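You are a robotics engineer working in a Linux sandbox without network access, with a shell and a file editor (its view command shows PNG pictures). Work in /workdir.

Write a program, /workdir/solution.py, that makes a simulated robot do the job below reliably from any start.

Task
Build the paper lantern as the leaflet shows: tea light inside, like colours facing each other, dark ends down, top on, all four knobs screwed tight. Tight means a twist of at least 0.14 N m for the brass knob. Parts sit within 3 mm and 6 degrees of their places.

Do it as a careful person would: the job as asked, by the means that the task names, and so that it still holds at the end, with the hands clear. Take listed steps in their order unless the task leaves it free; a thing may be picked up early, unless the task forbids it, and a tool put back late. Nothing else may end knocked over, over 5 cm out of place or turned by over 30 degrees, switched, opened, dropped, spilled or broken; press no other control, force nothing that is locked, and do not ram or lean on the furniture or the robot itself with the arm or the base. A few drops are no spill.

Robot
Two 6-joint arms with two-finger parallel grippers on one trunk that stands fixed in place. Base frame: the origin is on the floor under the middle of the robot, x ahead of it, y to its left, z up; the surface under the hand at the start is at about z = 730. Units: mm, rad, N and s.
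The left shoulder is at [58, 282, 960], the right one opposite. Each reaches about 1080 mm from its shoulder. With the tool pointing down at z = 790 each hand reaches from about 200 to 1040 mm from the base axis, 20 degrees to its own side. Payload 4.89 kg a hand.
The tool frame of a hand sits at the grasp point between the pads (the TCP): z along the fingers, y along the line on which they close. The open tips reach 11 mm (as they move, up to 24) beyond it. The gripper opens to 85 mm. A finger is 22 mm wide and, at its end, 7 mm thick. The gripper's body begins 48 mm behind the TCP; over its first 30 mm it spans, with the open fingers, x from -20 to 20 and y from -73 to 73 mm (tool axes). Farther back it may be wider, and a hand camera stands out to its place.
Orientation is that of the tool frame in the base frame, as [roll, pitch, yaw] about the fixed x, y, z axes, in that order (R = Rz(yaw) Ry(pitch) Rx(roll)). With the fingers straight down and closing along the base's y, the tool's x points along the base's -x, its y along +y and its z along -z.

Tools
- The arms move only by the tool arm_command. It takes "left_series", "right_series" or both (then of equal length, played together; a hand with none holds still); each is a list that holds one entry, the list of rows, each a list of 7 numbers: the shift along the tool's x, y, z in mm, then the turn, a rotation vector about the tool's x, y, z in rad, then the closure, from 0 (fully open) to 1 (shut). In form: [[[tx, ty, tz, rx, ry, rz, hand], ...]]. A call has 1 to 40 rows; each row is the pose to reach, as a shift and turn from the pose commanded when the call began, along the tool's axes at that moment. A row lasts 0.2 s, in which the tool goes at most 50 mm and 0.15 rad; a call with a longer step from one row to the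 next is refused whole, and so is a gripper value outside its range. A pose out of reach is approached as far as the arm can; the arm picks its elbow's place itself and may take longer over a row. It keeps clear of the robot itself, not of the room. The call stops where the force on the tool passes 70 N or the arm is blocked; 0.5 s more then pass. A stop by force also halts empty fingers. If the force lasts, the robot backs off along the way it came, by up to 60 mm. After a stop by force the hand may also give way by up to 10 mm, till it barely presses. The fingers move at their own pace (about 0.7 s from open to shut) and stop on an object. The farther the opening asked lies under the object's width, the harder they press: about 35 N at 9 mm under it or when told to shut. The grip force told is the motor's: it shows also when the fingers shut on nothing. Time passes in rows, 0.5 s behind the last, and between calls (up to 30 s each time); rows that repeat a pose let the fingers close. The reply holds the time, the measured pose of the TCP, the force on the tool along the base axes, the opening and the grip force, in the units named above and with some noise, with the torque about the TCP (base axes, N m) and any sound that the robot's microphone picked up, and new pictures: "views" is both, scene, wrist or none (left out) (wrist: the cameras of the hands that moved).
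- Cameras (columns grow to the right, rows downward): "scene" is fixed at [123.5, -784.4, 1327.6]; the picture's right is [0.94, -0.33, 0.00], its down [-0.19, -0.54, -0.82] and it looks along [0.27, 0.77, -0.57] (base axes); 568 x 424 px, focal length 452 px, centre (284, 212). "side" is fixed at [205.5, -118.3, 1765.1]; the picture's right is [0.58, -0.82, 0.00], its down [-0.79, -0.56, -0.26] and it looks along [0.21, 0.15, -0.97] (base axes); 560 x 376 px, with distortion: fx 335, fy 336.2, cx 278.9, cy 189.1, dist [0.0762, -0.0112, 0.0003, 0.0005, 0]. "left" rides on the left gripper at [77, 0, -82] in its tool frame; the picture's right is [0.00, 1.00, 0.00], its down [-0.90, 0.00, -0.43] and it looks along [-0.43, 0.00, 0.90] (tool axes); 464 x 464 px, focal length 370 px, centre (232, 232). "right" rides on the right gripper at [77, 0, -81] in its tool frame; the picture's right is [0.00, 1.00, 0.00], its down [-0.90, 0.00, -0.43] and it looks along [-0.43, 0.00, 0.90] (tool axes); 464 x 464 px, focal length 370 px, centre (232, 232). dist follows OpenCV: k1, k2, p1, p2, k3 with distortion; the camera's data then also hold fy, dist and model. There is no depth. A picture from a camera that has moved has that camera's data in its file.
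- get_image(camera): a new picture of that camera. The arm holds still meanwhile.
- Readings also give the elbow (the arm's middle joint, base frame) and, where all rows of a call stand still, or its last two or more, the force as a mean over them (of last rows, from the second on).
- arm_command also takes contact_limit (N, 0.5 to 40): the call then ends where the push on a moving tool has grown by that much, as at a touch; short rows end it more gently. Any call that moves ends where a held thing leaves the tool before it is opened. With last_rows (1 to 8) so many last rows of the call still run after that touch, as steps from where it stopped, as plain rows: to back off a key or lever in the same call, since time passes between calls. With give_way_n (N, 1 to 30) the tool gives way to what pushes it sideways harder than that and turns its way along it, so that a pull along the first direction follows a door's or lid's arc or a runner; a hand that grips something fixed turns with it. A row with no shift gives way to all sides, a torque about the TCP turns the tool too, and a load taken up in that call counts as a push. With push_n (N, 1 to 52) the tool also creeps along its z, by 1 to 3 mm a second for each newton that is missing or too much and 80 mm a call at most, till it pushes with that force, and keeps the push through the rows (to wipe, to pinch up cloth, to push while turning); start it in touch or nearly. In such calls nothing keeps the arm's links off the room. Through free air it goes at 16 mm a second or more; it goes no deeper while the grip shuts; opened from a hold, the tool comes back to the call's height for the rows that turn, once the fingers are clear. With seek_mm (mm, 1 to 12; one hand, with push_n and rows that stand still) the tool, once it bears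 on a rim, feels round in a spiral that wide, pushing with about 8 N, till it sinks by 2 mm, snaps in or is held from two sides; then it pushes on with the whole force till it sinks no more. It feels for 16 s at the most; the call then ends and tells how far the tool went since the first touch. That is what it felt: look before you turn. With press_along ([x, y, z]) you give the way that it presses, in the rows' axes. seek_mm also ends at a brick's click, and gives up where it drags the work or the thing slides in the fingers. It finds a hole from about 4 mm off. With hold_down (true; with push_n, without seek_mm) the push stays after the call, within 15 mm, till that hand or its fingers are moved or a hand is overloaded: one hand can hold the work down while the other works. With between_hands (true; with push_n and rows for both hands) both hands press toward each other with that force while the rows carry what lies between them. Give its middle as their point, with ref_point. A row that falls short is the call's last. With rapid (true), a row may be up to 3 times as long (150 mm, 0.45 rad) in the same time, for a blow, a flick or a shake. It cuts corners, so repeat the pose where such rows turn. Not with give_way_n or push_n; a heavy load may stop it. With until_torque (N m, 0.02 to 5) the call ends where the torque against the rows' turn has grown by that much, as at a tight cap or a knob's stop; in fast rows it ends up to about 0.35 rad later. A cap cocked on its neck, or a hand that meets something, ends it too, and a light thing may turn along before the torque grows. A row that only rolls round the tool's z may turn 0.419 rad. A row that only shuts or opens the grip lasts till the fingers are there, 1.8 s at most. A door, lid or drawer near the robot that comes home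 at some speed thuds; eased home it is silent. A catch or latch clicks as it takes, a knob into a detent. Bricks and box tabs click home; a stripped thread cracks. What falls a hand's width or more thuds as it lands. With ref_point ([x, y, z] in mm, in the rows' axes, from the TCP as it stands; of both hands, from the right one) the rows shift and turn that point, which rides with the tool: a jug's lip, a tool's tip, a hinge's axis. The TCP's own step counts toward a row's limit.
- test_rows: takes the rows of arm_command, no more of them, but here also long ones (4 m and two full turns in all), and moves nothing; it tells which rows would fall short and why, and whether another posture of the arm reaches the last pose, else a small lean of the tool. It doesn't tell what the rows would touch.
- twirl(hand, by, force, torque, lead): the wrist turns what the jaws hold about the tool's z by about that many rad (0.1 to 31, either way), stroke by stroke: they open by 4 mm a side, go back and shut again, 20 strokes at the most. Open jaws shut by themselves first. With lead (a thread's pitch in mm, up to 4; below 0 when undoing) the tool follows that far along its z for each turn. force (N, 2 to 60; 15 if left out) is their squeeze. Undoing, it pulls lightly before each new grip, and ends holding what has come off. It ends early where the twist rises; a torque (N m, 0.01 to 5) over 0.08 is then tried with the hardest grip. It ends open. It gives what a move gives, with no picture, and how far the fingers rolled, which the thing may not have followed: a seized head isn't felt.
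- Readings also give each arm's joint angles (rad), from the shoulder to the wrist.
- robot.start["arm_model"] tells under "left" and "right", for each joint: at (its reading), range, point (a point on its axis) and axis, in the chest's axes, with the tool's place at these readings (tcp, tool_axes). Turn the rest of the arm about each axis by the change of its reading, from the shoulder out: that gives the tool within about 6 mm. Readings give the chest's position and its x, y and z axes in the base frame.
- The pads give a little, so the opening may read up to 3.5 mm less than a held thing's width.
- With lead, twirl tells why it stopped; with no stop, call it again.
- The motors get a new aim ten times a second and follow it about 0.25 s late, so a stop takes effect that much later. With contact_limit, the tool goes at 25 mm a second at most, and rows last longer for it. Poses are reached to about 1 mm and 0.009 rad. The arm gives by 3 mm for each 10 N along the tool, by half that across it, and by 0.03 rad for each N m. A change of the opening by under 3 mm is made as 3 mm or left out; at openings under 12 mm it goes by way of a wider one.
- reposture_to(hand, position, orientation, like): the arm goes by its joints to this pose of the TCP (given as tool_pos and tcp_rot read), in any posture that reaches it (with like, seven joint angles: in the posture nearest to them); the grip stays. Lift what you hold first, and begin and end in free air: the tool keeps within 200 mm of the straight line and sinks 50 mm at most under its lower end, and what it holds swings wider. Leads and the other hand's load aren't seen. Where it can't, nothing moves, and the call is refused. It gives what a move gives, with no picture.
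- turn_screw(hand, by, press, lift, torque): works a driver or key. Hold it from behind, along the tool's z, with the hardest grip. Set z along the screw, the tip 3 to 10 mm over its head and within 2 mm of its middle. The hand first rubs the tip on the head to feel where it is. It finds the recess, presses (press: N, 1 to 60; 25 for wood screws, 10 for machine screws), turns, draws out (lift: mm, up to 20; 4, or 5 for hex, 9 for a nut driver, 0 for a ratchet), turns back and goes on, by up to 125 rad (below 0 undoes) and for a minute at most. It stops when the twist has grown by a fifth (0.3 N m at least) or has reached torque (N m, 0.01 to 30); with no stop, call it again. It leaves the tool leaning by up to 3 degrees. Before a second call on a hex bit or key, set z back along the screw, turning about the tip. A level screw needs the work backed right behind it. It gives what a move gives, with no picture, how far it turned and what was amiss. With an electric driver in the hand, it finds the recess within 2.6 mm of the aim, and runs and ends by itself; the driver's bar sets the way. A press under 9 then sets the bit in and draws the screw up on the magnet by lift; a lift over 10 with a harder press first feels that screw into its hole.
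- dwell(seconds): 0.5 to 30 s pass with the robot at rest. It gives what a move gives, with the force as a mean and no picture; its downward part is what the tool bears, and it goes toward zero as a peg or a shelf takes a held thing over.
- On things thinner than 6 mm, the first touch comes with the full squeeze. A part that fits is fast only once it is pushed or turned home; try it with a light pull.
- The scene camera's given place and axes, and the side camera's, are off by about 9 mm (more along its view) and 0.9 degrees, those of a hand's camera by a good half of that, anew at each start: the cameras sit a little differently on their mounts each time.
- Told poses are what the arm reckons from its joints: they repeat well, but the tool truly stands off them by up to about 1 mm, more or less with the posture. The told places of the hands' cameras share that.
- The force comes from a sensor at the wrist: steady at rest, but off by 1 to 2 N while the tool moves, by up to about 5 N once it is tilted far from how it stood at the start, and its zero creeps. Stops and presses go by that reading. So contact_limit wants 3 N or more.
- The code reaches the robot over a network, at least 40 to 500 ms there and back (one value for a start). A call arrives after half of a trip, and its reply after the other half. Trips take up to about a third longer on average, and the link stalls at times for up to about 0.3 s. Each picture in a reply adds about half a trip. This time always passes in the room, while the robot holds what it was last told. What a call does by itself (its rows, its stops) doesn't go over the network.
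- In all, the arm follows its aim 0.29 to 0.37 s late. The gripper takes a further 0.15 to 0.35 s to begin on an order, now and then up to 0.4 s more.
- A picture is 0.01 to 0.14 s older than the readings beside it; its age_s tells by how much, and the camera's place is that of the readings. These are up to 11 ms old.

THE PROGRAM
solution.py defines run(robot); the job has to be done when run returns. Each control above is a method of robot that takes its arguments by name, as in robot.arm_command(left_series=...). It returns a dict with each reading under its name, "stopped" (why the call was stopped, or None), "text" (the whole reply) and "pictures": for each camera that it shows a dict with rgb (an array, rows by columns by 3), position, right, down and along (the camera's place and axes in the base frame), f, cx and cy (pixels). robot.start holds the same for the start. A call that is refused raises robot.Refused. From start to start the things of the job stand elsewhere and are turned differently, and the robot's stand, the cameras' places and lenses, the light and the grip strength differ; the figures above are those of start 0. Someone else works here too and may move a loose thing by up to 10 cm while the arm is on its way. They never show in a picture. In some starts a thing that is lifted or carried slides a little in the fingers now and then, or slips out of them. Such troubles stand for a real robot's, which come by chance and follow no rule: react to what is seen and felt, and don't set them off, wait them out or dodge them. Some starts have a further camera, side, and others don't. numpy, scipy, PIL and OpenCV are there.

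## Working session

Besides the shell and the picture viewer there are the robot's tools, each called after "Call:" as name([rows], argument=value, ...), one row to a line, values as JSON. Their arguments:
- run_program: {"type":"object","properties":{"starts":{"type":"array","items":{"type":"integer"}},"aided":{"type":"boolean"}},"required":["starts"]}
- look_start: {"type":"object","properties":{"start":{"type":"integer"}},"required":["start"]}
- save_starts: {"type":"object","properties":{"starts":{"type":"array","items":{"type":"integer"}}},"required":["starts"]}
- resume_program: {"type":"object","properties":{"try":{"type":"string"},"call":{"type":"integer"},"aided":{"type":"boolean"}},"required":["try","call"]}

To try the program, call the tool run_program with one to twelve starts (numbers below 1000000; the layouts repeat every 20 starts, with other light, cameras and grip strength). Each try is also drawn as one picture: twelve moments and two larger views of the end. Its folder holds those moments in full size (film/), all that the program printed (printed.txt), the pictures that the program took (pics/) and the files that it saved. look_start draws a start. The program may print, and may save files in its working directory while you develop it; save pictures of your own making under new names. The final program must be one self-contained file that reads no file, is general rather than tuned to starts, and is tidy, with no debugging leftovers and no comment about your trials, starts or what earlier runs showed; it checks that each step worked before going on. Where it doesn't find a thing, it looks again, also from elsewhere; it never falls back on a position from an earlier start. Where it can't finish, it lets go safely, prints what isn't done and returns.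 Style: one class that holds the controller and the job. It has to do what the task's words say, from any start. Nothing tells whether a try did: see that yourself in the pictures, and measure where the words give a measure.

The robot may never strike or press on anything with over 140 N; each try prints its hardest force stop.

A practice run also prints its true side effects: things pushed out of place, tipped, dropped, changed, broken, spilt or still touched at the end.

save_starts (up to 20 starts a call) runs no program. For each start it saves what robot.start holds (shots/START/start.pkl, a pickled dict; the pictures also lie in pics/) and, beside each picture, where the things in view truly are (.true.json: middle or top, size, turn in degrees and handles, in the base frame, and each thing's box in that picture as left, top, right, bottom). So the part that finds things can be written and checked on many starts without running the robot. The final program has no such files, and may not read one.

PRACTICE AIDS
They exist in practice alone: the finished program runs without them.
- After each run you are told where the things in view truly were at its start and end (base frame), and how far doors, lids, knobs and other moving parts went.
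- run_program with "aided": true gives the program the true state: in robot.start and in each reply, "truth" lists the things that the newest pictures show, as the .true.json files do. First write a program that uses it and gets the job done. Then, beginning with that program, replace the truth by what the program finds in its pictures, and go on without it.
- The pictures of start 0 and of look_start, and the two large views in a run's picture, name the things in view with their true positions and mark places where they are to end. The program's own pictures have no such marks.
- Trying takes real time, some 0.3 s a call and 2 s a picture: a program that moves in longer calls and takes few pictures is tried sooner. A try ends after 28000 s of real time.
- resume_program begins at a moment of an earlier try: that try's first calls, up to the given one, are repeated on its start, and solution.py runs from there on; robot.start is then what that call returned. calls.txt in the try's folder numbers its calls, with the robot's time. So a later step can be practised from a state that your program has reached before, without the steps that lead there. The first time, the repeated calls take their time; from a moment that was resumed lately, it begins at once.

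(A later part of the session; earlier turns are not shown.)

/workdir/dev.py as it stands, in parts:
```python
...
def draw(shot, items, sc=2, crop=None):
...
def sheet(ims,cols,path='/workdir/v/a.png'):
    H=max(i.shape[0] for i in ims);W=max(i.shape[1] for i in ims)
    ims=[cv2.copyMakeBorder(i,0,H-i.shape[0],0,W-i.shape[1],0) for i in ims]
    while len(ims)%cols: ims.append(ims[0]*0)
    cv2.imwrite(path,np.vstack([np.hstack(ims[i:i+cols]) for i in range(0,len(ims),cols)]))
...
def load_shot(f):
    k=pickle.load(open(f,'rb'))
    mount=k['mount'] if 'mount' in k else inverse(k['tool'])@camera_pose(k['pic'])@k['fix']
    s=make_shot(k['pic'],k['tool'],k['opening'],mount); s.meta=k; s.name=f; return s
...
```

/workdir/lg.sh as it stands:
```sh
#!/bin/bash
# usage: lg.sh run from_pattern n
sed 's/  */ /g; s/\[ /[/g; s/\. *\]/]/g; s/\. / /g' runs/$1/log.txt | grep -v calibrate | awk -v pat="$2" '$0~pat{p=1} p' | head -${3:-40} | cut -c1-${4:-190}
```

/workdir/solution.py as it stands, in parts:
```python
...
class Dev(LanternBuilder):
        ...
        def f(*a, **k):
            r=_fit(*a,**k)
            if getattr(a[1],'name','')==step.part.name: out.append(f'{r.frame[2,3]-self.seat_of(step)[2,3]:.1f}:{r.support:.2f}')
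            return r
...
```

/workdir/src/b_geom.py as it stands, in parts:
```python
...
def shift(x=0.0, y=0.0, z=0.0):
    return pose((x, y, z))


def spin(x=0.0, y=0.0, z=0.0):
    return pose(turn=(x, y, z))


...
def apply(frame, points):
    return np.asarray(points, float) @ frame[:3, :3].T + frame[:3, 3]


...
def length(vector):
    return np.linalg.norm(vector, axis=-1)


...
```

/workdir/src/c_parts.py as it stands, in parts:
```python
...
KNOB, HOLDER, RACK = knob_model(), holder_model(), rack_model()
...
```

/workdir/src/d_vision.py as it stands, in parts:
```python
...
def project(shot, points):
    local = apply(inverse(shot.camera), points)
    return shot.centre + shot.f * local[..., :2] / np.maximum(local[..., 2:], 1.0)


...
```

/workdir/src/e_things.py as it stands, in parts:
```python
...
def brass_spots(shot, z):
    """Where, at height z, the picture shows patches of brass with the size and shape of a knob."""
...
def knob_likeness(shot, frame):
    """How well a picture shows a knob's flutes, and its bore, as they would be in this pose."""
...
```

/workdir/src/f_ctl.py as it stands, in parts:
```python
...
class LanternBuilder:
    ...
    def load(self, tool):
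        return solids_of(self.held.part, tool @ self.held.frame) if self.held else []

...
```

```bash
cd /workdir && sed -n 360,700p src/f_ctl.py
```

```text
        part, frames = thing.part, [(thing.frame, False)]
        if part is POST:
            frames.append((turned_over(part, thing.frame), False))
        if part is KNOB:
            frames.append((shift(*middle_of(part, thing.frame)) @ shift(z=-part.waist), True))
        lowest = skin(solids_of(part, thing.frame), 200)[:, 2].min() - 3 * (part is KNOB and not stands(thing.frame))
        leans = [0] if part in (PANEL, TOP) else np.arange(-11, 12) * np.pi / 12
        grasps = []
        for (frame, anyhow), roll, lean in product(frames, np.arange(24) * np.pi / 12, leans):
            askew = abs(wrap(roll, part.period)) if part.period else 0
            tool = frame @ spin(z=roll) @ shift(z=part.waist) @ spin(y=np.pi + lean)
            if askew > (0.55 if part is POST and not stands(frame) else 0.01):
                continue
            if tool[2, 2] > -0.62 or abs(hand_yaw(tool)) > self.MAX_YAW:
                continue
            bite = bite_room(tool, part.width, tool[2, 3] - max(lowest, self.ground(tool[:3, 3])))
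            detours = (lean != 0 or anyhow) + (abs(lean) > 0.9 or anyhow)
            cost = 3 * detours + lean ** 2 / 4 + 3 * (1 + tool[2, 2]) + abs(tool[2, 1]) + askew + 0.13 * abs(hand_yaw(tool))
            if bite > 0.5:
                grasps.append(Record(frame=frame @ spin(z=roll), tool=tool, lean=lean, bite=bite, cost=cost,
                                     direct=not detours, rest=None))
        return sorted(grasps, key=lambda grasp: grasp.cost)

    def find_rest(self, part, grasp):
        """Where a part that is taken this way can be put on the holder's board: standing, or else lying."""
        holder = self.known(HOLDER)[0].frame
        tilt = 0 if abs(grasp.lean) < 0.9 else -np.sign(grasp.lean) * np.pi / 2
        under = part.width / 2 if tilt else part.waist
        hand = spin(y=tilt) @ spin(y=np.pi + grasp.lean)
        bite = min(grasp.bite, bite_room(hand, part.width, under))
        if abs(grasp.lean + tilt) > 0.9 or bite < 0.5:
            return None
        back, points = setback(part, bite), self.obstacles(holder[:3, 3], self.target)
        rests = []
        for x, yaw in product((0, -40, 40), np.arange(-2, 3) * np.pi / 4):
            place = upright(*apply(holder, (x, 0, BOARD_HEIGHT + under)), yaw)
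            room = min(clearance(place @ hand @ back, part.width + 18, points),
                       gap(place @ spin(y=tilt) @ shift(z=-part.waist), part.solids[0][1], points) - 10)
            rests.append((2 * abs(yaw) + abs(x) / 40 - room, room, place @ hand @ back))
        for _, room, rest in sorted(rests, key=lambda entry: entry[0])[:5]:
            if room > 3 and self.can_reach(rest):
                return Record(tool=rest, bite=bite)
        return None

    def plan_grasp(self, thing):
        """The best way to take a part: along its axis, or with a stop on the holder's board. None if there is none."""
        part, self.target = thing.part, thing
        points = self.obstacles(middle_of(part, thing.frame), thing)
        grasps = self.grasps(thing)
        for first in range(0, len(grasps), 25):
            batch = grasps[first:first + 25]
            for grasp in batch:
                grasp.room = clearance(grasp.tool @ setback(part, grasp.bite), part.width + 18, points)
            for grasp in sorted(batch, key=lambda grasp: grasp.cost - grasp.room / 15):
                if grasp.room < 0.5 or not self.can_reach(grasp.tool @ setback(part, grasp.bite)):
                    continue
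                rest = None if grasp.direct else self.find_rest(part, grasp)
                if grasp.direct or rest:
                    grasp.tool = grasp.tool @ setback(part, (rest or grasp).bite)
                    grasp.rest = rest and rest.tool
                    return grasp
        return None

    def close_in(self, thing, shots):
        """Measures a part, hovers over it and measures it again. Gives the way to take it, if there is one."""
        part, screens = thing.part, self.scenery(thing)
        if part is KNOB:
            shots = self.look_around(middle_of(part, thing.frame), 150, 3, thing)
            thing.frame = settle(shots, part, knob_pose(shots, middle_of(part, thing.frame)), screens).frame
        grasp = self.plan_grasp(thing)
        if grasp:
            self.arm.closure = 1 - (part.width + 18) / FULL_OPENING
            self.travel(grasp.tool @ shift(z=-self.HOVER))
            shot = self.shoot()
            seen = examine([*shots, shot], part, thing.frame, screens)
            if seen.support < 0.4 or support(shot, part, seen.frame, screens) < 0.3:
                self.things.remove(thing)
                raise Trouble(f"the {part.name} is no longer where it was")
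            change, thing.frame = seen.frame @ inverse(thing.frame), seen.frame
            grasp.tool, grasp.frame = change @ grasp.tool, change @ grasp.frame
        return grasp

    def take_hold(self, part, frame, tool):
        """Comes in along the fingers and closes them on a part, which they centre and square up."""
        self.drive(tool @ shift(z=-self.HOVER + 5), step=15)
        self.feel(tool @ shift(z=2), 5, step=4)
        if length((self.tool() - tool)[:3, 3]) > 5:
            raise Trouble(f"the fingers met something on the way to the {part.name}")
        self.drive(self.arm.aim @ shift(z=-2))
        self.grip(0)
        if not -min(3.5, part.width / 2) < self.opening() - part.width < 3.5:
            raise Trouble(f"the fingers didn't close on the {part.name}")
        frame = inverse(self.tool()) @ frame
        x, _, z = apply(frame, (0, 0, part.waist))
        slant = np.arctan2(frame[0, 2], frame[2, 2])
        self.held = Record(part=part, frame=shift(x, 0, z) @ spin(y=slant) @ shift(z=-part.waist), origin=tool)

    def pick(self, thing, grasp):
        self.things.remove(thing)
        self.lost = thing.frame[:3, 3]
        self.take_hold(thing.part, grasp.frame, grasp.tool)
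        self.lost = None
        for limit in (8, 15):
            if self.feel(grasp.tool @ shift(z=-36), limit, step=5):
                return
        self.release()
        self.lost = thing.frame[:3, 3]
        raise Trouble(f"the {thing.part.name} is stuck")

    def release(self):
        width, self.held = self.opening(), None
        self.grip(width + 12)
        self.drive(self.arm.aim @ shift(z=-self.HOVER), step=10, rest=2)

    def set_down(self, tool):
        self.travel(shift(z=self.SLIDE) @ tool)
        self.feel(shift(z=-5) @ tool, 3)
        thing = loose(self.held.part, self.tool() @ self.held.frame)
        self.release()
        return thing

    def fetch(self, step):
        """Takes a step's part along its axis; one that can't be taken so is first put where it can."""
        for _ in range(5):
            thing, shots = self.locate(step)
            grasp = self.close_in(thing, shots)
            if grasp is None:
                raise Trouble(f"there is no way to take the {step.part.name}")
            self.pick(thing, grasp)
            if grasp.direct:
                if step.part is KNOB:
                    self.travel(hand_down(*self.known(HOLDER)[0].frame[:2, 3], self.arm.aim[2, 3]))
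                return
            self.things.append(self.set_down(grasp.rest))
        raise Trouble(f"the {step.part.name} couldn't be stood up")

    # --------------------------------------------------------------------------------- mounting

    def tool_for(self, frame):
        return frame @ inverse(self.held.frame)

    def height_over(self, seat):
        return (self.tool() @ self.held.frame)[2, 3] - seat[2, 3]

    def seat_of(self, step):
        """A step's seat, turned among its like turns so that the camera is near the robot's side."""
        seat = self.lantern @ step.seat
        return seat @ spin(z=wrap(yaw_of(seat) + 0.3, step.part.period or np.pi / 2) - 0.3 - yaw_of(seat))

    def line_up(self, step):
        """Brings the part over its seat and measures both. Gives the picture."""
        for _ in range(3):
            seat = self.seat_of(step)
            outward = -np.sign(apply(inverse(seat), self.lantern[:3, 3])[1])
            self.travel(self.tool_for(seat @ shift(*np.multiply(step.part.peek, (1, outward, 1)))))
            shot = self.shoot()
            self.sight_load(shot)
            if self.sight_lantern(shot):
                return shot
            self.find_lantern()
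        raise Trouble("the seat isn't in view")

    def lower(self, frame, depth, limit):
        """Lowers the part to depth below a pose or to a touch, which comes early if it has slid in the
        fingers. Gives its height over the pose."""
        above = self.tool_for(shift(z=self.SLIDE) @ frame)
        self.drive(above, step=15, rest=1)
        error = above @ inverse(self.tool())
        if length((apply(error, frame[:3, 3]) - frame[:3, 3])[:2]) > 0.7:
            self.drive(shift(z=3) @ error @ self.arm.aim, error @ self.arm.aim, step=1.5, rest=1, contact_limit=3)
        self.feel(shift(z=-self.SLIDE - depth) @ self.arm.aim, limit)
        return self.height_over(frame)

    def enter_rods(self, step, radius):
        """Lowers a part onto the tips of its rods, feeling around within radius. Gives the seat if it went on."""
        for x, y in [(0, 0), *circle(radius, 0, count=6)[:6 * (radius > 0), :2]]:
            seat = self.seat_of(step) @ shift(x, y)
            if self.lower(at_height(seat, self.arm.table + ROD_HEIGHT), 8, 5) < -3:
                return seat
            self.drive(shift(z=8) @ self.arm.aim, step=3)
        return None

    def groove_mouth(self, step, shot):
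        """The middle between the heads of the two grooves that take a panel, each post as it really stands."""
        seat, grooves = self.seat_of(step), []
        for x in (50, -50):
            post = seat @ shift(x, 0, SOCKET_FLOOR - BASE_HEIGHT)
            screens = [solid for solid in self.lantern_solids() if length((solid[0] - post)[:3, 3]) > 5]
            post = fit([shot], POST, post, [0.7, 0.7, 0.5, 0.003, 0.003, 0.05], 3.5, screens + self.load(shot.tool)).frame
            grooves.append(apply(post, (-np.sign(x) * 7.4, 0, POST_HEIGHT)))
        across = grooves[0] - grooves[1]
        return upright(*np.mean(grooves, axis=0)[:2], self.arm.table + WALL_HEIGHT, np.arctan2(across[1], across[0]))

    def enter_grooves(self, step, shot):
        """Lowers a panel into its grooves, one corner first, so that each corner can be felt in by itself."""
        mouth, best, lowest = self.groove_mouth(step, shot), np.zeros(2), np.inf

        def panel(offsets, z):
            return mouth @ upright(0, offsets.mean(), z, (offsets[0] - offsets[1]) / 88)

        for nudge in [np.zeros(2), *(size * corner for size in (0.6, -0.6, 1.2, -1.2) for corner in np.eye(2))]:
            height = self.lower(panel(best + nudge, 0) @ spin(y=0.045), 6, 3)
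            if height < -4.5:
                offsets = apply(inverse(mouth) @ self.tool() @ self.held.frame, [(44, 0, 0), (-44, 0, 0)])[:, 1]
                self.feel(self.tool_for(panel(offsets, -10)), 5)
                return panel(offsets, BASE_HEIGHT - WALL_HEIGHT)
            if height < lowest - 2:
                best, lowest = best + nudge, height
            self.drive(shift(z=11) @ self.arm.aim, step=3)
        return None

    def slide_home(self, seat):
        """Slides the held part down until it bears on something, and lets go."""
        for limit in (5, 7):
            if self.height_over(seat) > self.SLIDE + 2:
                self.feel(self.tool_for(shift(z=self.SLIDE) @ seat), limit, step=4)
        for limit in (4, 7):
            if self.height_over(seat) > 2.5:
                self.feel(at_height(self.arm.aim, self.tool_for(seat)[2, 3] - 5), limit)
        self.release()

    def screw_tight(self):
        """Turns a knob until the twist rises, and once more to see that it stays. If it has slid in the
        fingers, they take it deeper after the first turn."""
        slid, self.held = self.held.frame[2, 3] - KNOB.grip, None
        for turn in (6.5, *[31] * 8):
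            self.reply = self.robot.twirl(hand=self.arm.hand, by=turn, lead=THREAD_PITCH, torque=self.TIGHT)
            self.arm.aim = self.tool()
            if "rose to the torque" in (self.reply["stopped"] or "") and abs(self.reply["fingers rolled"]) < 1:
                return self.release()
            if slid > 1.5:
                self.feel(self.arm.aim @ shift(z=slid), 4)
                slid = 0
        raise Trouble("the knob doesn't come tight")

    def enter(self, step):
        """Brings the held part to where it only has to go straight down. Gives its seat."""
        for radius in (0, 1.2, 2.2):
            shot = self.line_up(step)
            if step.part is LIGHT:
                seat = self.seat_of(step)
                self.lower(seat, -8, 4)
            else:
                seat = self.enter_grooves(step, shot) if step.part is PANEL else self.enter_rods(step, radius)
            if seat is not None:
                return seat
        raise Trouble(f"the {step.part.name} doesn't go in")

    def sight_seat(self, step):
        """How high the step's part stands over its seat; None if it isn't there."""
        part, seat = step.part, self.seat_of(step)
        head, yaw = apply(seat, (0, 0, part.height)), yaw_of(seat)
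        self.arm.closure = 0.0
        height = max(head[2] - self.arm.table, ROD_HEIGHT) + 140
        shots = [self.look(head, height, turn, 0) for turn in (yaw, yaw - np.sign(yaw) * 1.3)]
        self.sight_lantern(shots[0])
        spread, best = [0.6, 0.6, 2, 0, 0, 0.1 * (part.period > 0)], None
        for rise in np.arange(0, min(part.height, 60), 4):
            result = fit(shots, head_of(part), shift(z=rise) @ self.seat_of(step), spread, 3.5, self.lantern_solids())
            if not best or result.support > best.support + 0.05:
                best = result
            if best.support > 0.75:
                break
        return best.frame[2, 3] - seat[2, 3] if best.support > 0.55 else None

    def resume(self, step, height):
        """Takes hold of a part that stands high over its seat."""
        frame = shift(z=height) @ self.seat_of(step)
        tool = frame @ shift(z=step.part.grip) @ spin(y=np.pi)
        self.arm.closure = 1 - (step.part.width + 18) / FULL_OPENING
        self.travel(tool @ shift(z=-self.HOVER))
        self.take_hold(step.part, frame, tool)

    # ---------------------------------------------------------------------------------- the job

    def back_off(self):
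        """Lifts the hand straight out of the work; an empty hand opens first."""
        height = self.crossing_height(self.arm.aim, self.arm.aim)
        if self.arm.aim[2, 3] < height:
            if not self.held:
                self.grip(min(self.opening() + 12, FULL_OPENING))
            self.drive(at_height(self.arm.aim, height), step=6)

    def persist(self, action, *arguments):
        for remaining in reversed(range(self.TRIES)):
            try:
                return action(*arguments)
            except Trouble as trouble:
                print(f"{trouble}; {'trying again' if remaining else 'giving up'}")
                with suppress(Trouble):
                    self.back_off()
                if not remaining:
                    raise

    def carry_out(self, step):
        """One try at a step. A part that an earlier try left over its seat is taken up there."""
        height = self.sight_seat(step) if step.begun and not self.held else None
        step.begun = True
        if height is None:
            if not self.held:
                self.fetch(step)
            seat = self.enter(step)
        elif height > 2.5 or step.part is KNOB:
            self.resume(step, height)
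            seat = self.seat_of(step)
        if self.held:
            self.screw_tight() if step.part is KNOB else self.slide_home(seat)
            height = self.sight_seat(step)
        if height is None or height > 2.5:
            self.lost = self.seat_of(step)[:3, 3]
            raise Trouble(f"the {step.part.name} isn't down on its seat")
        self.lost = None
        self.built.append((step.part, step.seat))

    def build(self):
        steps = leaflet()
        try:
            self.use("left")
            for action in (self.calibrate, self.read_rack, self.note_top):
                self.persist(action)
            self.use("right")
            for action in (self.calibrate, self.take_stock):
                self.persist(action)
            while steps:
                self.use(steps[0].hand)
                self.persist(self.carry_out, steps[0])
                steps.pop(0)
            print("The lantern is built.")
        except Trouble:
            print("Not done:", ", ".join(step.part.name for step in steps))
            if self.held:
                with suppress(Trouble):
                    self.set_down(self.held.origin)
        with suppress(Trouble):
            self.park()


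def run(robot):
    LanternBuilder(robot).build()
```

```bash
cd /workdir && cat devtail.py dev.py; ./lg.sh 020_start29 "STEP knob" 70
```

```text
import pickle as _pk, traceback as _tb, time as _time, zlib as _zl
np.set_printoptions(precision=2, suppress=True, linewidth=200)
_log = open('log.txt', 'w')
def L(*a):
    print(*a, file=_log); _log.flush()
#CONFIG
class Proxy:
    """forces drops at a chosen path length of a carry (practice only)"""
    def __init__(self, robot): self.r=robot; self.left=None; self.rng=np.random.default_rng(_zl.crc32(np.asarray(robot.start['pictures']['left']['rgb']).tobytes())+SEED)
    def __getattr__(self, n): return getattr(self.r, n)
    def arm_command(self, **k):
        key=[x for x in k if x.endswith('_series')][0]; rows=k[key][0]
        if self.left is not None and self.dev.held and self.dev.held.part in self.parts:
            p=np.vstack([np.zeros(3),np.array(rows)[:,:3]]); d=np.cumsum(length(np.diff(p,axis=0)))
            if d[-1]>self.left and self.dev.height_ok():
                i=int(np.searchsorted(d,self.left)); self.left=None; op=1-(self.dev.held.part.width+14)/85
                rows=[list(r) for r in rows[:i+2]]
                for r in rows[max(i-2,0):]: r[6]=op
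                k[key]=[rows]; self.r.arm_command(**k)
                self.r.arm_command(**{key:[[[0,0,0,0,0,0,op]]*2]})
                r=dict(self.r.arm_command(**{key:[[[0,0,0,0,0,0,1]]*3]})); r['stopped']='forced: left the tool'; return r
            self.left-=d[-1]
        return self.r.arm_command(**k)
class Dev(LanternBuilder):
    n_shot = 0; drops={}; truth=None
    def __init__(self, robot):
        p=Proxy(robot); p.dev=self; super().__init__(p)
    def height_ok(self): return 'slide_home' not in self.where()
    def where(self):
        n=[f.name for f in _tb.extract_stack()[:-2] if f.name in vars(LanternBuilder) and f.name not in ('build','persist','carry_out','drive','feel','fetch','enter')]
        return '/'.join(dict.fromkeys(n))
    def shoot(self):
        hand=self.arm.hand
        r = self.robot.get_image(camera=hand); picture = r["pictures"][hand]
        self.truth = r.get('truth')
        _pk.dump(dict(pic=picture, tool=self.tool(), opening=self.opening(), mount=self.arm.mount, hand=hand, tag=self.where(), truth=self.truth, lost=self.lost,
                      things=[(t.part.name,t.frame,t.colour) for t in self.things], built=[(p.name,f) for p,f in self.built], step=getattr(self,'step_name',None),
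                      lantern=self.lantern, nbuilt=len(self.built), table=self.arm.table, held=self.held and (self.held.part.name, self.held.frame)), open(f's{self.n_shot:03d}.pkl','wb'))
        L(f'  shot {self.n_shot} {self.where()} t={self.reply["t"]}', self.tool()[:3,3].round(), f'{hand_yaw(self.tool()):.2f}')
        self.n_shot += 1
        return make_shot(picture, self.tool(), self.opening(), self.arm.mount)
    def drive(self, *g, **k):
        try: return super().drive(*g, **k)
        finally:
            r=self.reply; h=self.arm.hand
            if r['stopped'] or r.get('heard') or 'out of reach' in r['text']:
                L(f'    stop {self.where()} t={r["t"]}', self.tool()[:3,3], 'goal', g[-1][:3,3].round(1), 'F', r[h+'_contact_force'], 'w', self.opening(), 'touch' if 'changed by' in (r['stopped'] or '') else (r['stopped'] or 'REACH?')[:90], r.get('heard') or '')
    def all_truth(self):
        tr={}
        for cam in ('scene','side',self.arm.hand):
            try:
                for x in self.robot.get_image(camera=cam).get('truth') or []: tr[(x['name'],tuple(x['centre']))]=x
            except Exception as e: pass
        return list(tr.values())
    def carry_out(self, step):
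        L('STEP', step.part.name, step.colour, 't', self.reply['t'], 'cpu', round(_time.process_time())); self.step_name=(step.part.name,step.colour)
        p=self.robot; p.left=None; name=step.part.name
        if not step.begun and p.rng.random()<DROP.get(name,0) and self.drops.get(name,0)<MAXDROP:
            p.parts=[step.part]; p.left=p.rng.uniform(*{'tea light':(40,480),'post':(50,400),'panel':(60,430),'top':(40,380),'knob':(40,600)}[name]); L('  force drop at',round(p.left))
        try: return super().carry_out(step)
        except Trouble as t:
            L('TROUBLE', t)
            if 'slipped' in str(t):
                self.drops[name]=self.drops.get(name,0)+1
                at=self.tool()[:3,3]; ph='/'.join(dict.fromkeys(f.name for f in _tb.extract_tb(t.__traceback__) if f.name not in ('carry_out','drive','feel')))
                self.robot.dwell(seconds=1)
                mine=[x for x in self.all_truth() if name in x['name'] and 'holder' not in x['name'] and (x['tilt']>2 or name in ('tea light','top'))]
                L('DROP', name, ph, 'tool', at.round(), 'base', self.lantern[:2,3].round(), [(x['centre'],x['tilt'],x['yaw']) for x in mine])
                if DATASET:
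                    self.back_off(); self.look_around(np.array((*at[:2],self.arm.table+20)),380,4)
                    return
            raise
    def sight_load(self, shot):
        before=self.held.frame
        super().sight_load(shot); d=inverse(before)@self.held.frame
        tr=''
        if self.truth:
            P=self.held.part; hh={'tea light':18,'top':23}.get(P.name,P.height/2); c=apply(shot.tool@before,(0,0,hh))
            t=min(self.truth,key=lambda t:length(np.array(t['centre'])-c))
            tr=('TRUE', ((shot.tool@before)[:3,:3].T@(np.array(t['centre'])-c-(0,0,730-self.arm.table))).round(1), 'tilt', t['tilt'])
        L('    load', self.held.part.name[-5:], d[:3,3].round(1), (1000*turn_of(d)).round(), *tr)
    def sight_lantern(self, shot):
        before=self.lantern; r = super().sight_lantern(shot); d=inverse(before)@self.lantern
        L('    lantern', r, d[:2,3], round(1000*yaw_of(d),1), f'sup {support(shot, assembly(self.built), self.lantern, self.load(shot.tool)):.2f}'); return r
    def pick(self, thing, g):
        L('    pick', thing.frame[:3,3].round(1), 'axis', thing.frame[:3,2], 'tool', g.tool[:3,3].round(1), g.tool[:3,2], f'yaw {hand_yaw(g.tool):.2f} lean {g.lean:.2f} room {g.room:.1f} bite {g.bite:.1f}', g.direct); super().pick(thing, g)
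    def release(self):
        if self.held and 'slide_home' in self.where(): L(f'    home foot {(self.tool()@self.held.frame)[2,3]-self.arm.table:.1f}')
        super().release()
    def screw_tight(self):
        z=self.tool()[2,3]; super().screw_tight(); L(f'    screwed from {z:.1f} to {self.tool()[2,3]-45:.1f}', 't', self.reply['t'])
    def sight_seat(self, step):
        global fit
        _fit=fit; out=[]
        def f(*a, **k):
            r=_fit(*a,**k)
            if getattr(a[1],'name','')==step.part.name: out.append(f'{r.frame[2,3]-self.seat_of(step)[2,3]:.1f}:{r.support:.2f}')
            return r
        fit=f
        try: h=super().sight_seat(step); L('    seat', h if h is None else round(h,1), *out[:6]); return h
        finally: fit=_fit
_examine=examine
def examine(shots, part, frame, screens=()):
    r=_examine(shots, part, frame, screens); L('    examine', (r.frame[:3,3]-frame[:3,3]).round(1), f'sup {r.support:.2f}', [round(float(support(s,part,r.frame,screens)),2) for s in shots]); return r
_leaflet=leaflet
def leaflet(): return [s for s in _leaflet() if s.part.name not in SKIP]
def run(robot):
    Dev(robot).build()
import pickle, glob, cv2, numpy as np, sys, time
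from scipy.spatial.transform import Rotation
def load_src(*names):
    g={}
    exec('\n'.join(open(f).read() for f in sorted(glob.glob('/workdir/src/[a-e]_*.py'))), g)
    return g
G=load_src(); globals().update({k:v for k,v in G.items() if not k.startswith('__')})
np.set_printoptions(precision=3, suppress=True, linewidth=170)
def tool_of(r,h):
    T=np.eye(4); T[:3,:3]=Rotation.from_euler('xyz',r[h+'_tcp_rot']).as_matrix(); T[:3,3]=r[h+'_tool_pos']; return T
def old_shot(path,h='right',fix=np.eye(4)):
    r,pic=pickle.load(open(path,'rb'))
    return make_shot(pic,tool_of(r,h),r[h+'_grip_width'],fix)
def draw(shot, items, sc=2, crop=None):
    im=cv2.resize(np.clip(shot.rgb,0,255).astype(np.uint8)[:,:,::-1],None,fx=sc,fy=sc,interpolation=cv2.INTER_CUBIC)
    allp=[]
    for it in items:
        part,frame=it[:2]; screens=it[2] if len(it)>2 else ()
        m=match_edges(shot,part,frame,1.5,screens)
        if not len(m.weight): continue
        px=project(shot,apply(frame,m.points)); allp.append(px)
        for p,w,o in zip(px,m.weight,m.offset):
            cv2.circle(im,tuple(int(v) for v in ((p+0.5)*sc-0.5)*16),12,(0,255,0) if w>0.3 and abs(o)<0.9 else (0,0,255),-1,cv2.LINE_AA,4)
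    if crop and allp:
        c=(np.vstack(allp).min(0)+np.vstack(allp).max(0))/2*sc
        im=cv2.getRectSubPix(im,(crop,crop),tuple(map(float,np.round(c)+0.5)))
    return im
def sheet(ims,cols,path='/workdir/v/a.png'):
    H=max(i.shape[0] for i in ims);W=max(i.shape[1] for i in ims)
    ims=[cv2.copyMakeBorder(i,0,H-i.shape[0],0,W-i.shape[1],0) for i in ims]
    while len(ims)%cols: ims.append(ims[0]*0)
    cv2.imwrite(path,np.vstack([np.hstack(ims[i:i+cols]) for i in range(0,len(ims),cols)]))
def ortho(shot,frame,half,res):
    g=np.arange(-half,half,res)+res/2
    P=np.stack([*np.meshgrid(g,-g),np.zeros((len(g),len(g)))],-1)
    return cv2.remap(shot.rgb,project(shot,apply(frame,P)).astype(np.float32),None,cv2.INTER_CUBIC).clip(0,255).astype(np.uint8)[:,:,::-1].copy()
def load_shot(f):
    k=pickle.load(open(f,'rb'))
    mount=k['mount'] if 'mount' in k else inverse(k['tool'])@camera_pose(k['pic'])@k['fix']
    s=make_shot(k['pic'],k['tool'],k['opening'],mount); s.meta=k; s.name=f; return s
def load_run(d): return [load_shot(f) for f in sorted(glob.glob(d+'/s[0-9]*.pkl'))]
STEP knob None t 718.3 cpu 45
 shot 72 locate/look t=722.5 [409 -156 948] 0.00
 shot 73 close_in/look_around t=726.6 [387 -156 802] 0.00
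 shot 74 close_in/look_around t=732.7 [368 -167 802] -2.10
 shot 75 close_in/look_around t=742.0 [371 -159 804] 0.70
 shot 76 close_in t=748.4 [375 -156 811] 0.00
 examine [0.1 -0 0.1] sup 0.72 [0.78, 0.66, 0.76, 0.8]
 pick [375.1 -155.7 738] axis [0 0 1] tool [375.1 -155.7 766] [0 0 -1] yaw -0.00 lean 0.00 room 14.3 bite 9.5 True
 shot 77 line_up t=766.3 [506 49 937] -0.20
 load knob [0.2 -0.3 0.1] [0 -0 0] TRUE [-0.7 0.8 -0.3] tilt 1
 lantern True [0.73 -0.57] 1.4 sup 0.68
 stop enter_rods/lower t=777.3 [481.5 53.9 897.4] goal [481.5 54.1 893.3] F [0.4, -0.1, 0.6] w 20.8 touch 
 screwed from 897.4 to 893.5 t 960.2
 shot 78 sight_seat/look t=962.7 [492 51 944] -0.20
 shot 79 sight_seat/look t=967.3 [487 63 945] 1.10
 lantern True [-0.02 0.63] 2.7 sup 0.65
 seat 0.6 0.6:0.72 0.7:0.72 7.2:0.20 11.0:0.14 17.4:0.08 21.5:0.11
STEP knob None t 967.3 cpu 49
 shot 80 locate/look t=972.3 [320 -216 948] -0.00
 shot 81 close_in/look_around t=976.5 [298 -216 794] -0.00
 shot 82 close_in/look_around t=982.2 [280 -227 794] -2.10
 shot 83 close_in/look_around t=989.6 [283 -213 795] -0.70
 shot 84 close_in t=994.8 [286 -215 803] -0.00
 examine [0.1 -0.1 -0] sup 0.71 [0.75, 0.73, 0.79, 0.73]
 pick [286.9 -215.4 729.9] axis [0 0 1] tool [286.9 -215.4 757.9] [0 0 -1] yaw -0.00 lean 0.00 room 15.0 bite 9.5 True
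 shot 85 line_up t=1011.8 [487 -48 937] -0.20
 load knob [0.2 -0.3 0.1] [0 -0 0] TRUE [0.1 0.2 -0.3] tilt 0
 lantern True [0.35 -0.22] -1.1 sup 0.58
 stop enter_rods/lower t=1021.0 [462.4 -43.6 897.7] goal [462.8 -43.6 894.5] F [0.6, 0.1, 0.8] w 20.4 touch 
 screwed from 897.7 to 894.0 t 1211.1
 shot 86 sight_seat/look t=1213.6 [473 -46 944] -0.20
 shot 87 sight_seat/look t=1218.2 [468 -35 944] 1.10
 lantern True [-0.28 -0.27] -5.3 sup 0.61
 seat 0.1 0.1:0.70 0.5:0.70 3.3:0.41 10.1:0.15 16.1:0.08 21.4:0.10
STEP knob None t 1218.2 cpu 53
 shot 88 locate/look t=1223.1 [620 -225 948] 0.01
 shot 89 close_in/look_around t=1227.3 [599 -225 794] -0.00
 shot 90 close_in/look_around t=1233.0 [581 -215 794] 2.10
 shot 91 close_in/look_around t=1240.9 [584 -223 796] -0.70
 shot 92 close_in t=1246.6 [586 -225 803] -0.00
 examine [0 0.1 0.1] sup 0.65 [0.7, 0.45, 0.74, 0.77]
 pick [586.5 -225.1 730.1] axis [0 0 1] tool [586.5 -225.1 758.1] [0 0 -1] yaw -0.00 lean 0.00 room 15.0 bite 9.5 True
 shot 93 line_up t=1264.3 [409 69 937] -0.20
 load knob [-0.1 -0.3 0.2] [0 0 0] TRUE [-0.1 0.6 -0.3] tilt 1
 lantern True [-0.08 0.05] 10.8 sup 0.61
 stop enter_rods/lower t=1273.8 [384.2 74 898.2] goal [384.3 73.5 894.6] F [0.6, 0.1, 0.2] w 20.4 touch 
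 screwed from 898.2 to 896.4 t 1455.3
 shot 94 sight_seat/look t=1457.8 [394 71 944] -0.19
 shot 95 sight_seat/look t=1462.3 [388 82 945] 1.11
 lantern True [-0.45 0.33] -1.0 sup 0.58
 seat 0.1 0.1:0.73 0.7:0.74 3.4:0.34 13.1:0.17 15.8:0.15 20.6:0.14
STEP knob None t 1462.3 cpu 56
 shot 96 locate/look t=1467.3 [569 -314 948] 0.00
 shot 97 close_in/look_around t=1471.4 [546 -314 802] 0.00
 shot 98 close_in/look_around t=1477.2 [528 -325 802] -2.10
 shot 99 close_in/look_around t=1484.2 [531 -313 804] -0.70
 shot 100 close_in t=1490.4 [550 -316 809] -0.00
 examine [-0.1 -0 0.1] sup 0.27 [0.37, 0.42, 0.21, 0.21]
TROUBLE the knob is no longer where it was
STEP knob None t 1494.5 cpu 58
 shot 101 sight_seat/look t=1498.7 [374 -26 944] -0.19
 shot 102 sight_seat/look t=1503.3 [369 -15 944] 1.10
 lantern True [-0.13 0.34] -5.9 sup 0.62
 seat None 0.1:0.04 4.2:0.03 8.5:0.03 12.7:0.05 16.3:0.06 21.1:0.12
 shot 103 locate/survey/look t=1508.8 [403 -16 1088] 0.00
 shot 104 locate/survey/look t=1511.8 [454 -0 1087] 0.00
 shot 105 locate/survey/look t=1515.7 [455 -220 1087] 0.00
 shot 106 locate/look t=1519.8 [567 -315 947] 0.00
 shot 107 close_in/look_around t=1524.0 [547 -314 802] 0.00
 shot 108 close_in/look_around t=1529.7 [528 -326 802] -2.10
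```

```bash
cd /workdir && cat > h1.py <<'E'
from dev import *
ims=[]
for i in (96,97,98,99,100):
    s=load_shot(f'runs/020_start29/s{i:03d}.pkl')
    t=[x for x in s.meta['truth'] if 'knob' in x['name'] and x['centre'][2]<800]
    print(i,[(x['centre'],x['tilt'],x['yaw']) for x in t])
    th=[f for n,f,c in s.meta['things'] if n=='knob']
    print([ (f[:3,3].round(1), f[:3,2].round(2)) for f in th])
    ims.append(draw(s,[(KNOB,f) for f in th],sc=2,crop=300))
sheet(ims,5)
E
python3 h1.py; ./lg.sh 020_start24 "STEP knob" 140 | grep -v "shot "
```

```text
96 [([534.0, -314.0, 749.0], 0, -90.0)]
[]
97 [([534.0, -314.0, 749.0], 0, -90.0)]
[(array([ 533.6, -315. ,  737.9]), array([0., 0., 1.]))]
98 [([534.0, -314.0, 749.0], 0, -90.0)]
[(array([ 533.6, -315. ,  737.9]), array([0., 0., 1.]))]
99 [([534.0, -314.0, 749.0], 0, -90.0)]
[(array([ 533.6, -315. ,  737.9]), array([0., 0., 1.]))]
100 [([534.0, -314.0, 749.0], 0, -90.0)]
[(array([ 531.8, -326.4,  748.4]), array([0.14, 0.99, 0.04]))]
STEP knob None t 603.7 cpu 41
 examine [-0 -0 0] sup 0.73 [0.8, 0.76, 0.74, 0.76]
 pick [433.1 -94.2 737.1] axis [0 0 1] tool [433.1 -94.2 765.1] [0 0 -1] yaw 0.52 lean 0.00 room 15.0 bite 9.5 True
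 load knob [0.1 -0 0] [-0 -0 -0] TRUE [0.6 -0.3 0.3] tilt 0
 lantern True [-1.06 0.36] -7.2 sup 0.51
 stop enter_rods/lower t=651.5 [498.3 136 896.9] goal [498.4 136.2 893.6] F [0.2, -0.4, 0.7] w 20.8 touch 
 screwed from 896.9 to 893.8 t 834.7
 lantern True [0.68 0.38] 4.6 sup 0.76
 seat 0.3 0.3:0.76
STEP knob None t 841.9 cpu 45
 examine [-0 0 0.1] sup 0.72 [0.87, 0.69, 0.8, 0.85]
 pick [649 -175.6 728.9] axis [0 0 1] tool [649 -175.6 756.9] [0 0 -1] yaw 0.79 lean 0.00 room 9.9 bite 9.3 True
 stop travel t=874.8 [489 -175.2 794.6] goal [489.5 -175.8 792.9] F [0.1, 0.1, 0.2] w 0.0 stopped in row 9 (right hand): the held thing left the tool; the commanded pose is now the 
TROUBLE the knob slipped out of the fingers
DROP knob fetch/travel tool [489 -175 795] base [463 76] [([521.0, -160.0, 749.0], 122, -1.0), ([636.0, -208.0, 740.0], 86, 104.0)]
STEP knob None t 880.0 cpu 47
 lantern True [-0.04 0.2 ] 1.4 sup 0.74
 seat None 0.2:0.06 2.0:0.07 8.9:0.04 12.6:0.08 16.1:0.07 20.7:0.04
 examine [-0 -0 -0.2] sup 0.71 [0.76, 0.56, 0.79, 0.86]
 pick [647.4 -204.9 738.9] axis [-0.97 -0.25 0.06] tool [632.7 -207.6 756.5] [0.25 -0 -0.97] yaw -0.00 lean -0.26 room 15.0 bite 6.4 False
 stop pick t=918.2 [624.8 -207 786.5] goal [623.9 -207.4 791.4] F [0.5, -0.3, 1.0] w 0.0 stopped in row 7 (right hand): the held thing left the tool; the commanded pose is now the 
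TROUBLE the knob slipped out of the fingers
DROP knob fetch/pick tool [625 -207 786] base [463 76] [([521.0, -160.0, 749.0], 122, -1.0), ([636.0, -207.0, 740.0], 86, 79.0)]
STEP knob None t 923.8 cpu 50
 lantern True [0.13 -0.21] -1.1 sup 0.70
 seat None 0.5:0.07 4.0:0.03 8.5:0.04 12.3:0.08 15.4:0.06 20.8:0.04
 examine [-0.1 0.1 -0] sup 0.39 [0.5, 0.31, 0.34, 0.47]
TROUBLE the knob is no longer where it was
STEP knob None t 954.6 cpu 53
 lantern True [0.22 0.25] -0.2 sup 0.73
 seat None 1.0:0.06 2.1:0.06 8.5:0.04 12.8:0.07 15.6:0.06 21.2:0.04
 examine [-0 -0.1 -0.3] sup 0.74 [0.75, 0.58, 0.86, 0.92]
 pick [646.9 -209 738.8] axis [-0.98 0.17 0.08] tool [632.2 -207.2 756.5] [0.24 0 -0.97] yaw -0.01 lean -0.26 room 15.0 bite 6.5 False
 stop set_down t=1001.0 [480.6 -215.1 764.7] goal [480.7 -215.6 759.7] F [0.2, 0.0, 1.4] w 20.4 touch 
 examine [-0 0.1 -0] sup 0.34 [0.36, 0.33, 0.29, 0.43]
TROUBLE the knob is no longer where it was
STEP knob None t 1029.2 cpu 58
 lantern True [-0.19 0.01] 0.7 sup 0.73
 seat None 0.8:0.07 1.9:0.06 9.0:0.03 12.7:0.08 16.0:0.08 20.4:0.05
 examine [0 -0.3 -0.6] sup 0.73 [0.88, 0.64, 0.85, 0.69]
 pick [497.7 -215.5 746.8] axis [-1 0.04 0.08] tool [491.8 -215.2 764.3] [-0.28 0 -0.96] yaw -0.01 lean 0.26 room 15.0 bite 6.5 False
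 stop set_down/travel t=1067.9 [490.1 -215.8 786.1] goal [489.7 -215.6 786.7] F [-0.4, -0.4, -1.5] w 0.0 stopped in row 6 (right hand): the held thing left the tool; the commanded pose is no
TROUBLE the knob slipped out of the fingers
DROP knob fetch/set_down/travel tool [490 -216 786] base [463 76] [([521.0, -160.0, 749.0], 122, -1.0), ([533.0, -193.0, 748.0], 90, -96.0)]
STEP knob None t 1073.7 cpu 61
 lantern True [0.07 -0.06] 1.1 sup 0.73
 seat None 0.7:0.06 2.1:0.06 9.3:0.04 12.9:0.07 15.8:0.06 20.2:0.03
 examine [0.1 0 -0] sup 0.41 [0.51, 0.35, 0.46, 0.51]
 pick [523.2 -171.7 747.6] axis [-0.14 0.99 0.04] tool [518.4 -157.9 764.9] [0.18 -0.18 -0.97] yaw -0.79 lean -0.26 room 4.5 bite 6.3 False
 stop set_down t=1122.0 [484.4 -175.7 764.6] goal [485 -175.8 759.9] F [0.5, 0.1, 1.6] w 23.5 touch 
 examine [-0.2 -0.2 -0.9] sup 0.44 [0.4, 0.6, 0.42, 0.45]
 pick [491.3 -186.3 747] axis [-0.28 0.96 0.04] tool [492.8 -176 764.3] [-0.26 -0 -0.97] yaw 0.01 lean 0.26 room 15.0 bite 6.4 False
 stop set_down t=1163.6 [493.8 -176 764] goal [494.1 -175.8 759.8] F [-0.4, -0.3, -0.9] w 23.5 touch 
 examine [-0.2 -0.2 0.3] sup 0.33 [0.32, 0.3, 0.39, 0.38]
TROUBLE the knob is no longer where it was
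STEP knob None t 1193.1 cpu 69
 lantern True [-0.1 0.15] -2.4 sup 0.75
 seat None 0.2:0.06 2.1:0.07 9.2:0.05 13.0:0.07 16.0:0.08 20.5:0.07
 examine [0.2 -0.7 -0.7] sup 0.67 [0.82, 0.62, 0.88, 0.51]
 pick [544.4 -194.6 747.3] axis [-0.99 0.1 0.04] tool [535.9 -197.5 764.7] [-0.12 0.23 -0.97] yaw -1.09 lean 0.26 room 8.2 bite 6.3 False
 stop set_down t=1237.9 [484.7 -219.9 764.9] goal [485.2 -220.1 759.9] F [0.7, 0.2, 0.5] w 24.4 touch 
 examine [-0.4 -0.2 -0.3] sup 0.33 [0.4, 0.34, 0.39, 0.38]
TROUBLE the knob is no longer where it was
STEP knob None t 1269.0 cpu 74
```

View /workdir/v/a.png

```text
read_image /workdir/v/a.png failed: ret.returncode=1, ret.stderr=b'convert: the picture is 4640x928 pixels; each side may be at most 4096\n'
```

```bash
cd /workdir && cat > h1.py <<'E'
from dev import *
ims=[]
for i in (97,98,99):
    s=load_shot(f'runs/020_start29/s{i:03d}.pkl')
    p=project(s,np.array([533.6,-315,749.]))
    ims.append(cv2.resize(cv2.getRectSubPix(s.rgb,(110,110),tuple(map(float,p))),None,fx=3,fy=3,interpolation=cv2.INTER_CUBIC).clip(0,255).astype(np.uint8)[:,:,::-1])
    m=np.array([533.6,-315,749.])
    for turn in [spin(),spin(y=np.pi),spin(z=1.43)@spin(y=1.53)]:
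        print(round(knob_likeness(s,shift(*m)@turn@shift(z=-11)),2),end=' ')
    print(brass_spots(s,749))
sheet(ims,5)
E
python3 h1.py
```

```text
0.53 0.0 -0.27 [array([ 532.878, -315.017,  749.   ])]
0.13 0.0 0.66 [array([ 533.379, -313.875,  749.   ])]
0.5 -0.15 0.36 [array([ 533.894, -315.034,  749.   ])]
```

View /workdir/v/a.png

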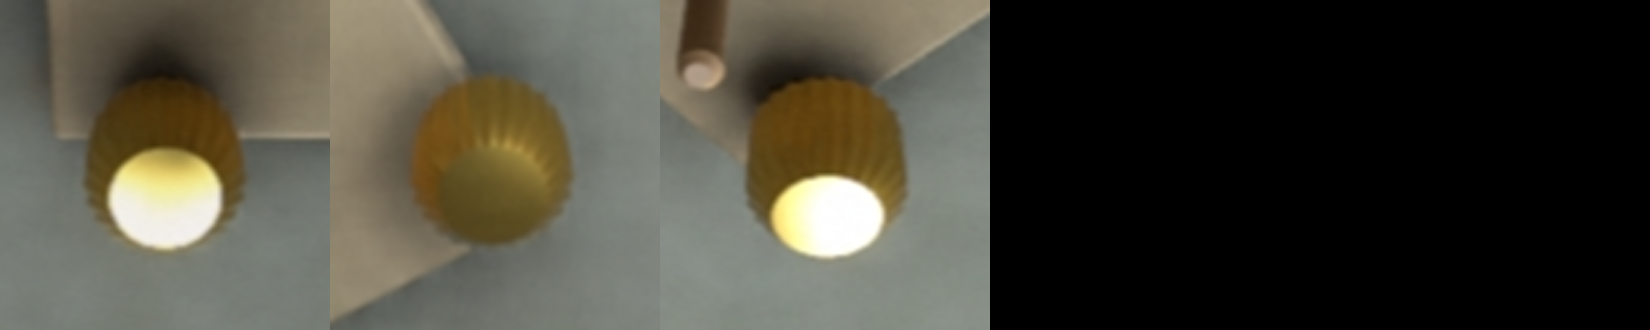

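```bash
cd /workdir && cat > h2.py <<'E'
from dev import *
import os
def triplets(pattern):
    out=[]
    for d in sorted(glob.glob(pattern)):
        cur=[]
        for f in sorted(glob.glob(d+'/s[0-9]*.pkl')):
            k=pickle.load(open(f,'rb'))
            if k['tag'].endswith('close_in/look_around') and k['step'] and k['step'][0]=='knob' and k['truth']:
                cur.append(load_shot(f))
            elif cur:
                if len(cur)>=2:
                    s=cur[0]; aim=apply(s.camera,(0,0,150))
                    ts=[x for c in cur for x in c.meta['truth'] if 'knob' in x['name']]
                    if ts:
                        t=min(ts,key=lambda x:length(project(s,np.array(x['centre']))-s.centre))
                        out.append((cur,t))
                cur=[]
    return out
if __name__=='__main__':
    T=triplets('runs/0[2-9]*')
    pickle.dump([([s.name for s in c],t) for c,t in T],open('knobsets.pkl','wb'))
    for c,t in T: print(c[0].name,t['centre'],t['tilt'],t['yaw'])
    ims=[]
    for c,t in T:
        if t['tilt']>100 and len(ims)<6:
            for s in c:
                p=project(s,np.array(t['centre']))
                ims.append(cv2.resize(cv2.getRectSubPix(s.rgb,(84,84),tuple(map(float,p))),None,fx=3,fy=3,interpolation=cv2.INTER_CUBIC).clip(0,255).astype(np.uint8)[:,:,::-1])
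    sheet(ims,6)
E
python3 h2.py
```

```text
runs/020_start24/s071.pkl [433.0, -94.0, 749.0] 0 -96.0
runs/020_start24/s079.pkl [649.0, -176.0, 741.0] 0 7.0
runs/020_start24/s086.pkl [636.0, -208.0, 740.0] 86 104.0
runs/020_start24/s093.pkl [521.0, -160.0, 749.0] 122 -1.0
runs/020_start24/s100.pkl [636.0, -207.0, 740.0] 86 79.0
runs/020_start24/s105.pkl [521.0, -160.0, 749.0] 122 -1.0
runs/020_start24/s112.pkl [486.0, -215.0, 748.0] 86 87.0
runs/020_start24/s119.pkl [521.0, -160.0, 749.0] 122 -1.0
runs/020_start24/s124.pkl [489.0, -175.0, 749.0] 122 45.0
runs/020_start24/s129.pkl [489.0, -176.0, 749.0] 122 44.0
runs/020_start24/s136.pkl [533.0, -193.0, 748.0] 90 -96.0
runs/020_start24/s141.pkl [489.0, -176.0, 749.0] 122 44.0
runs/020_start24/s148.pkl [484.0, -215.0, 748.0] 90 -124.0
runs/020_start24/s153.pkl [489.0, -176.0, 749.0] 122 44.0
runs/020_start29/s073.pkl [375.0, -155.0, 749.0] 0 -90.0
runs/020_start29/s081.pkl [287.0, -215.0, 741.0] 0 -20.0
runs/020_start29/s089.pkl [586.0, -224.0, 741.0] 0 -22.0
runs/020_start29/s097.pkl [534.0, -314.0, 749.0] 0 -90.0
runs/020_start29/s107.pkl [534.0, -314.0, 749.0] 0 -90.0
runs/020_start29/s117.pkl [534.0, -314.0, 749.0] 0 -90.0
runs/020_start29/s127.pkl [534.0, -314.0, 749.0] 0 -90.0
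runs/020_start29/s137.pkl [534.0, -314.0, 749.0] 0 -90.0
runs/020_start29/s147.pkl [534.0, -314.0, 749.0] 0 -90.0
runs/020_start29/s157.pkl [534.0, -314.0, 749.0] 0 -90.0
runs/020_start29/s167.pkl [534.0, -314.0, 749.0] 0 -90.0
```

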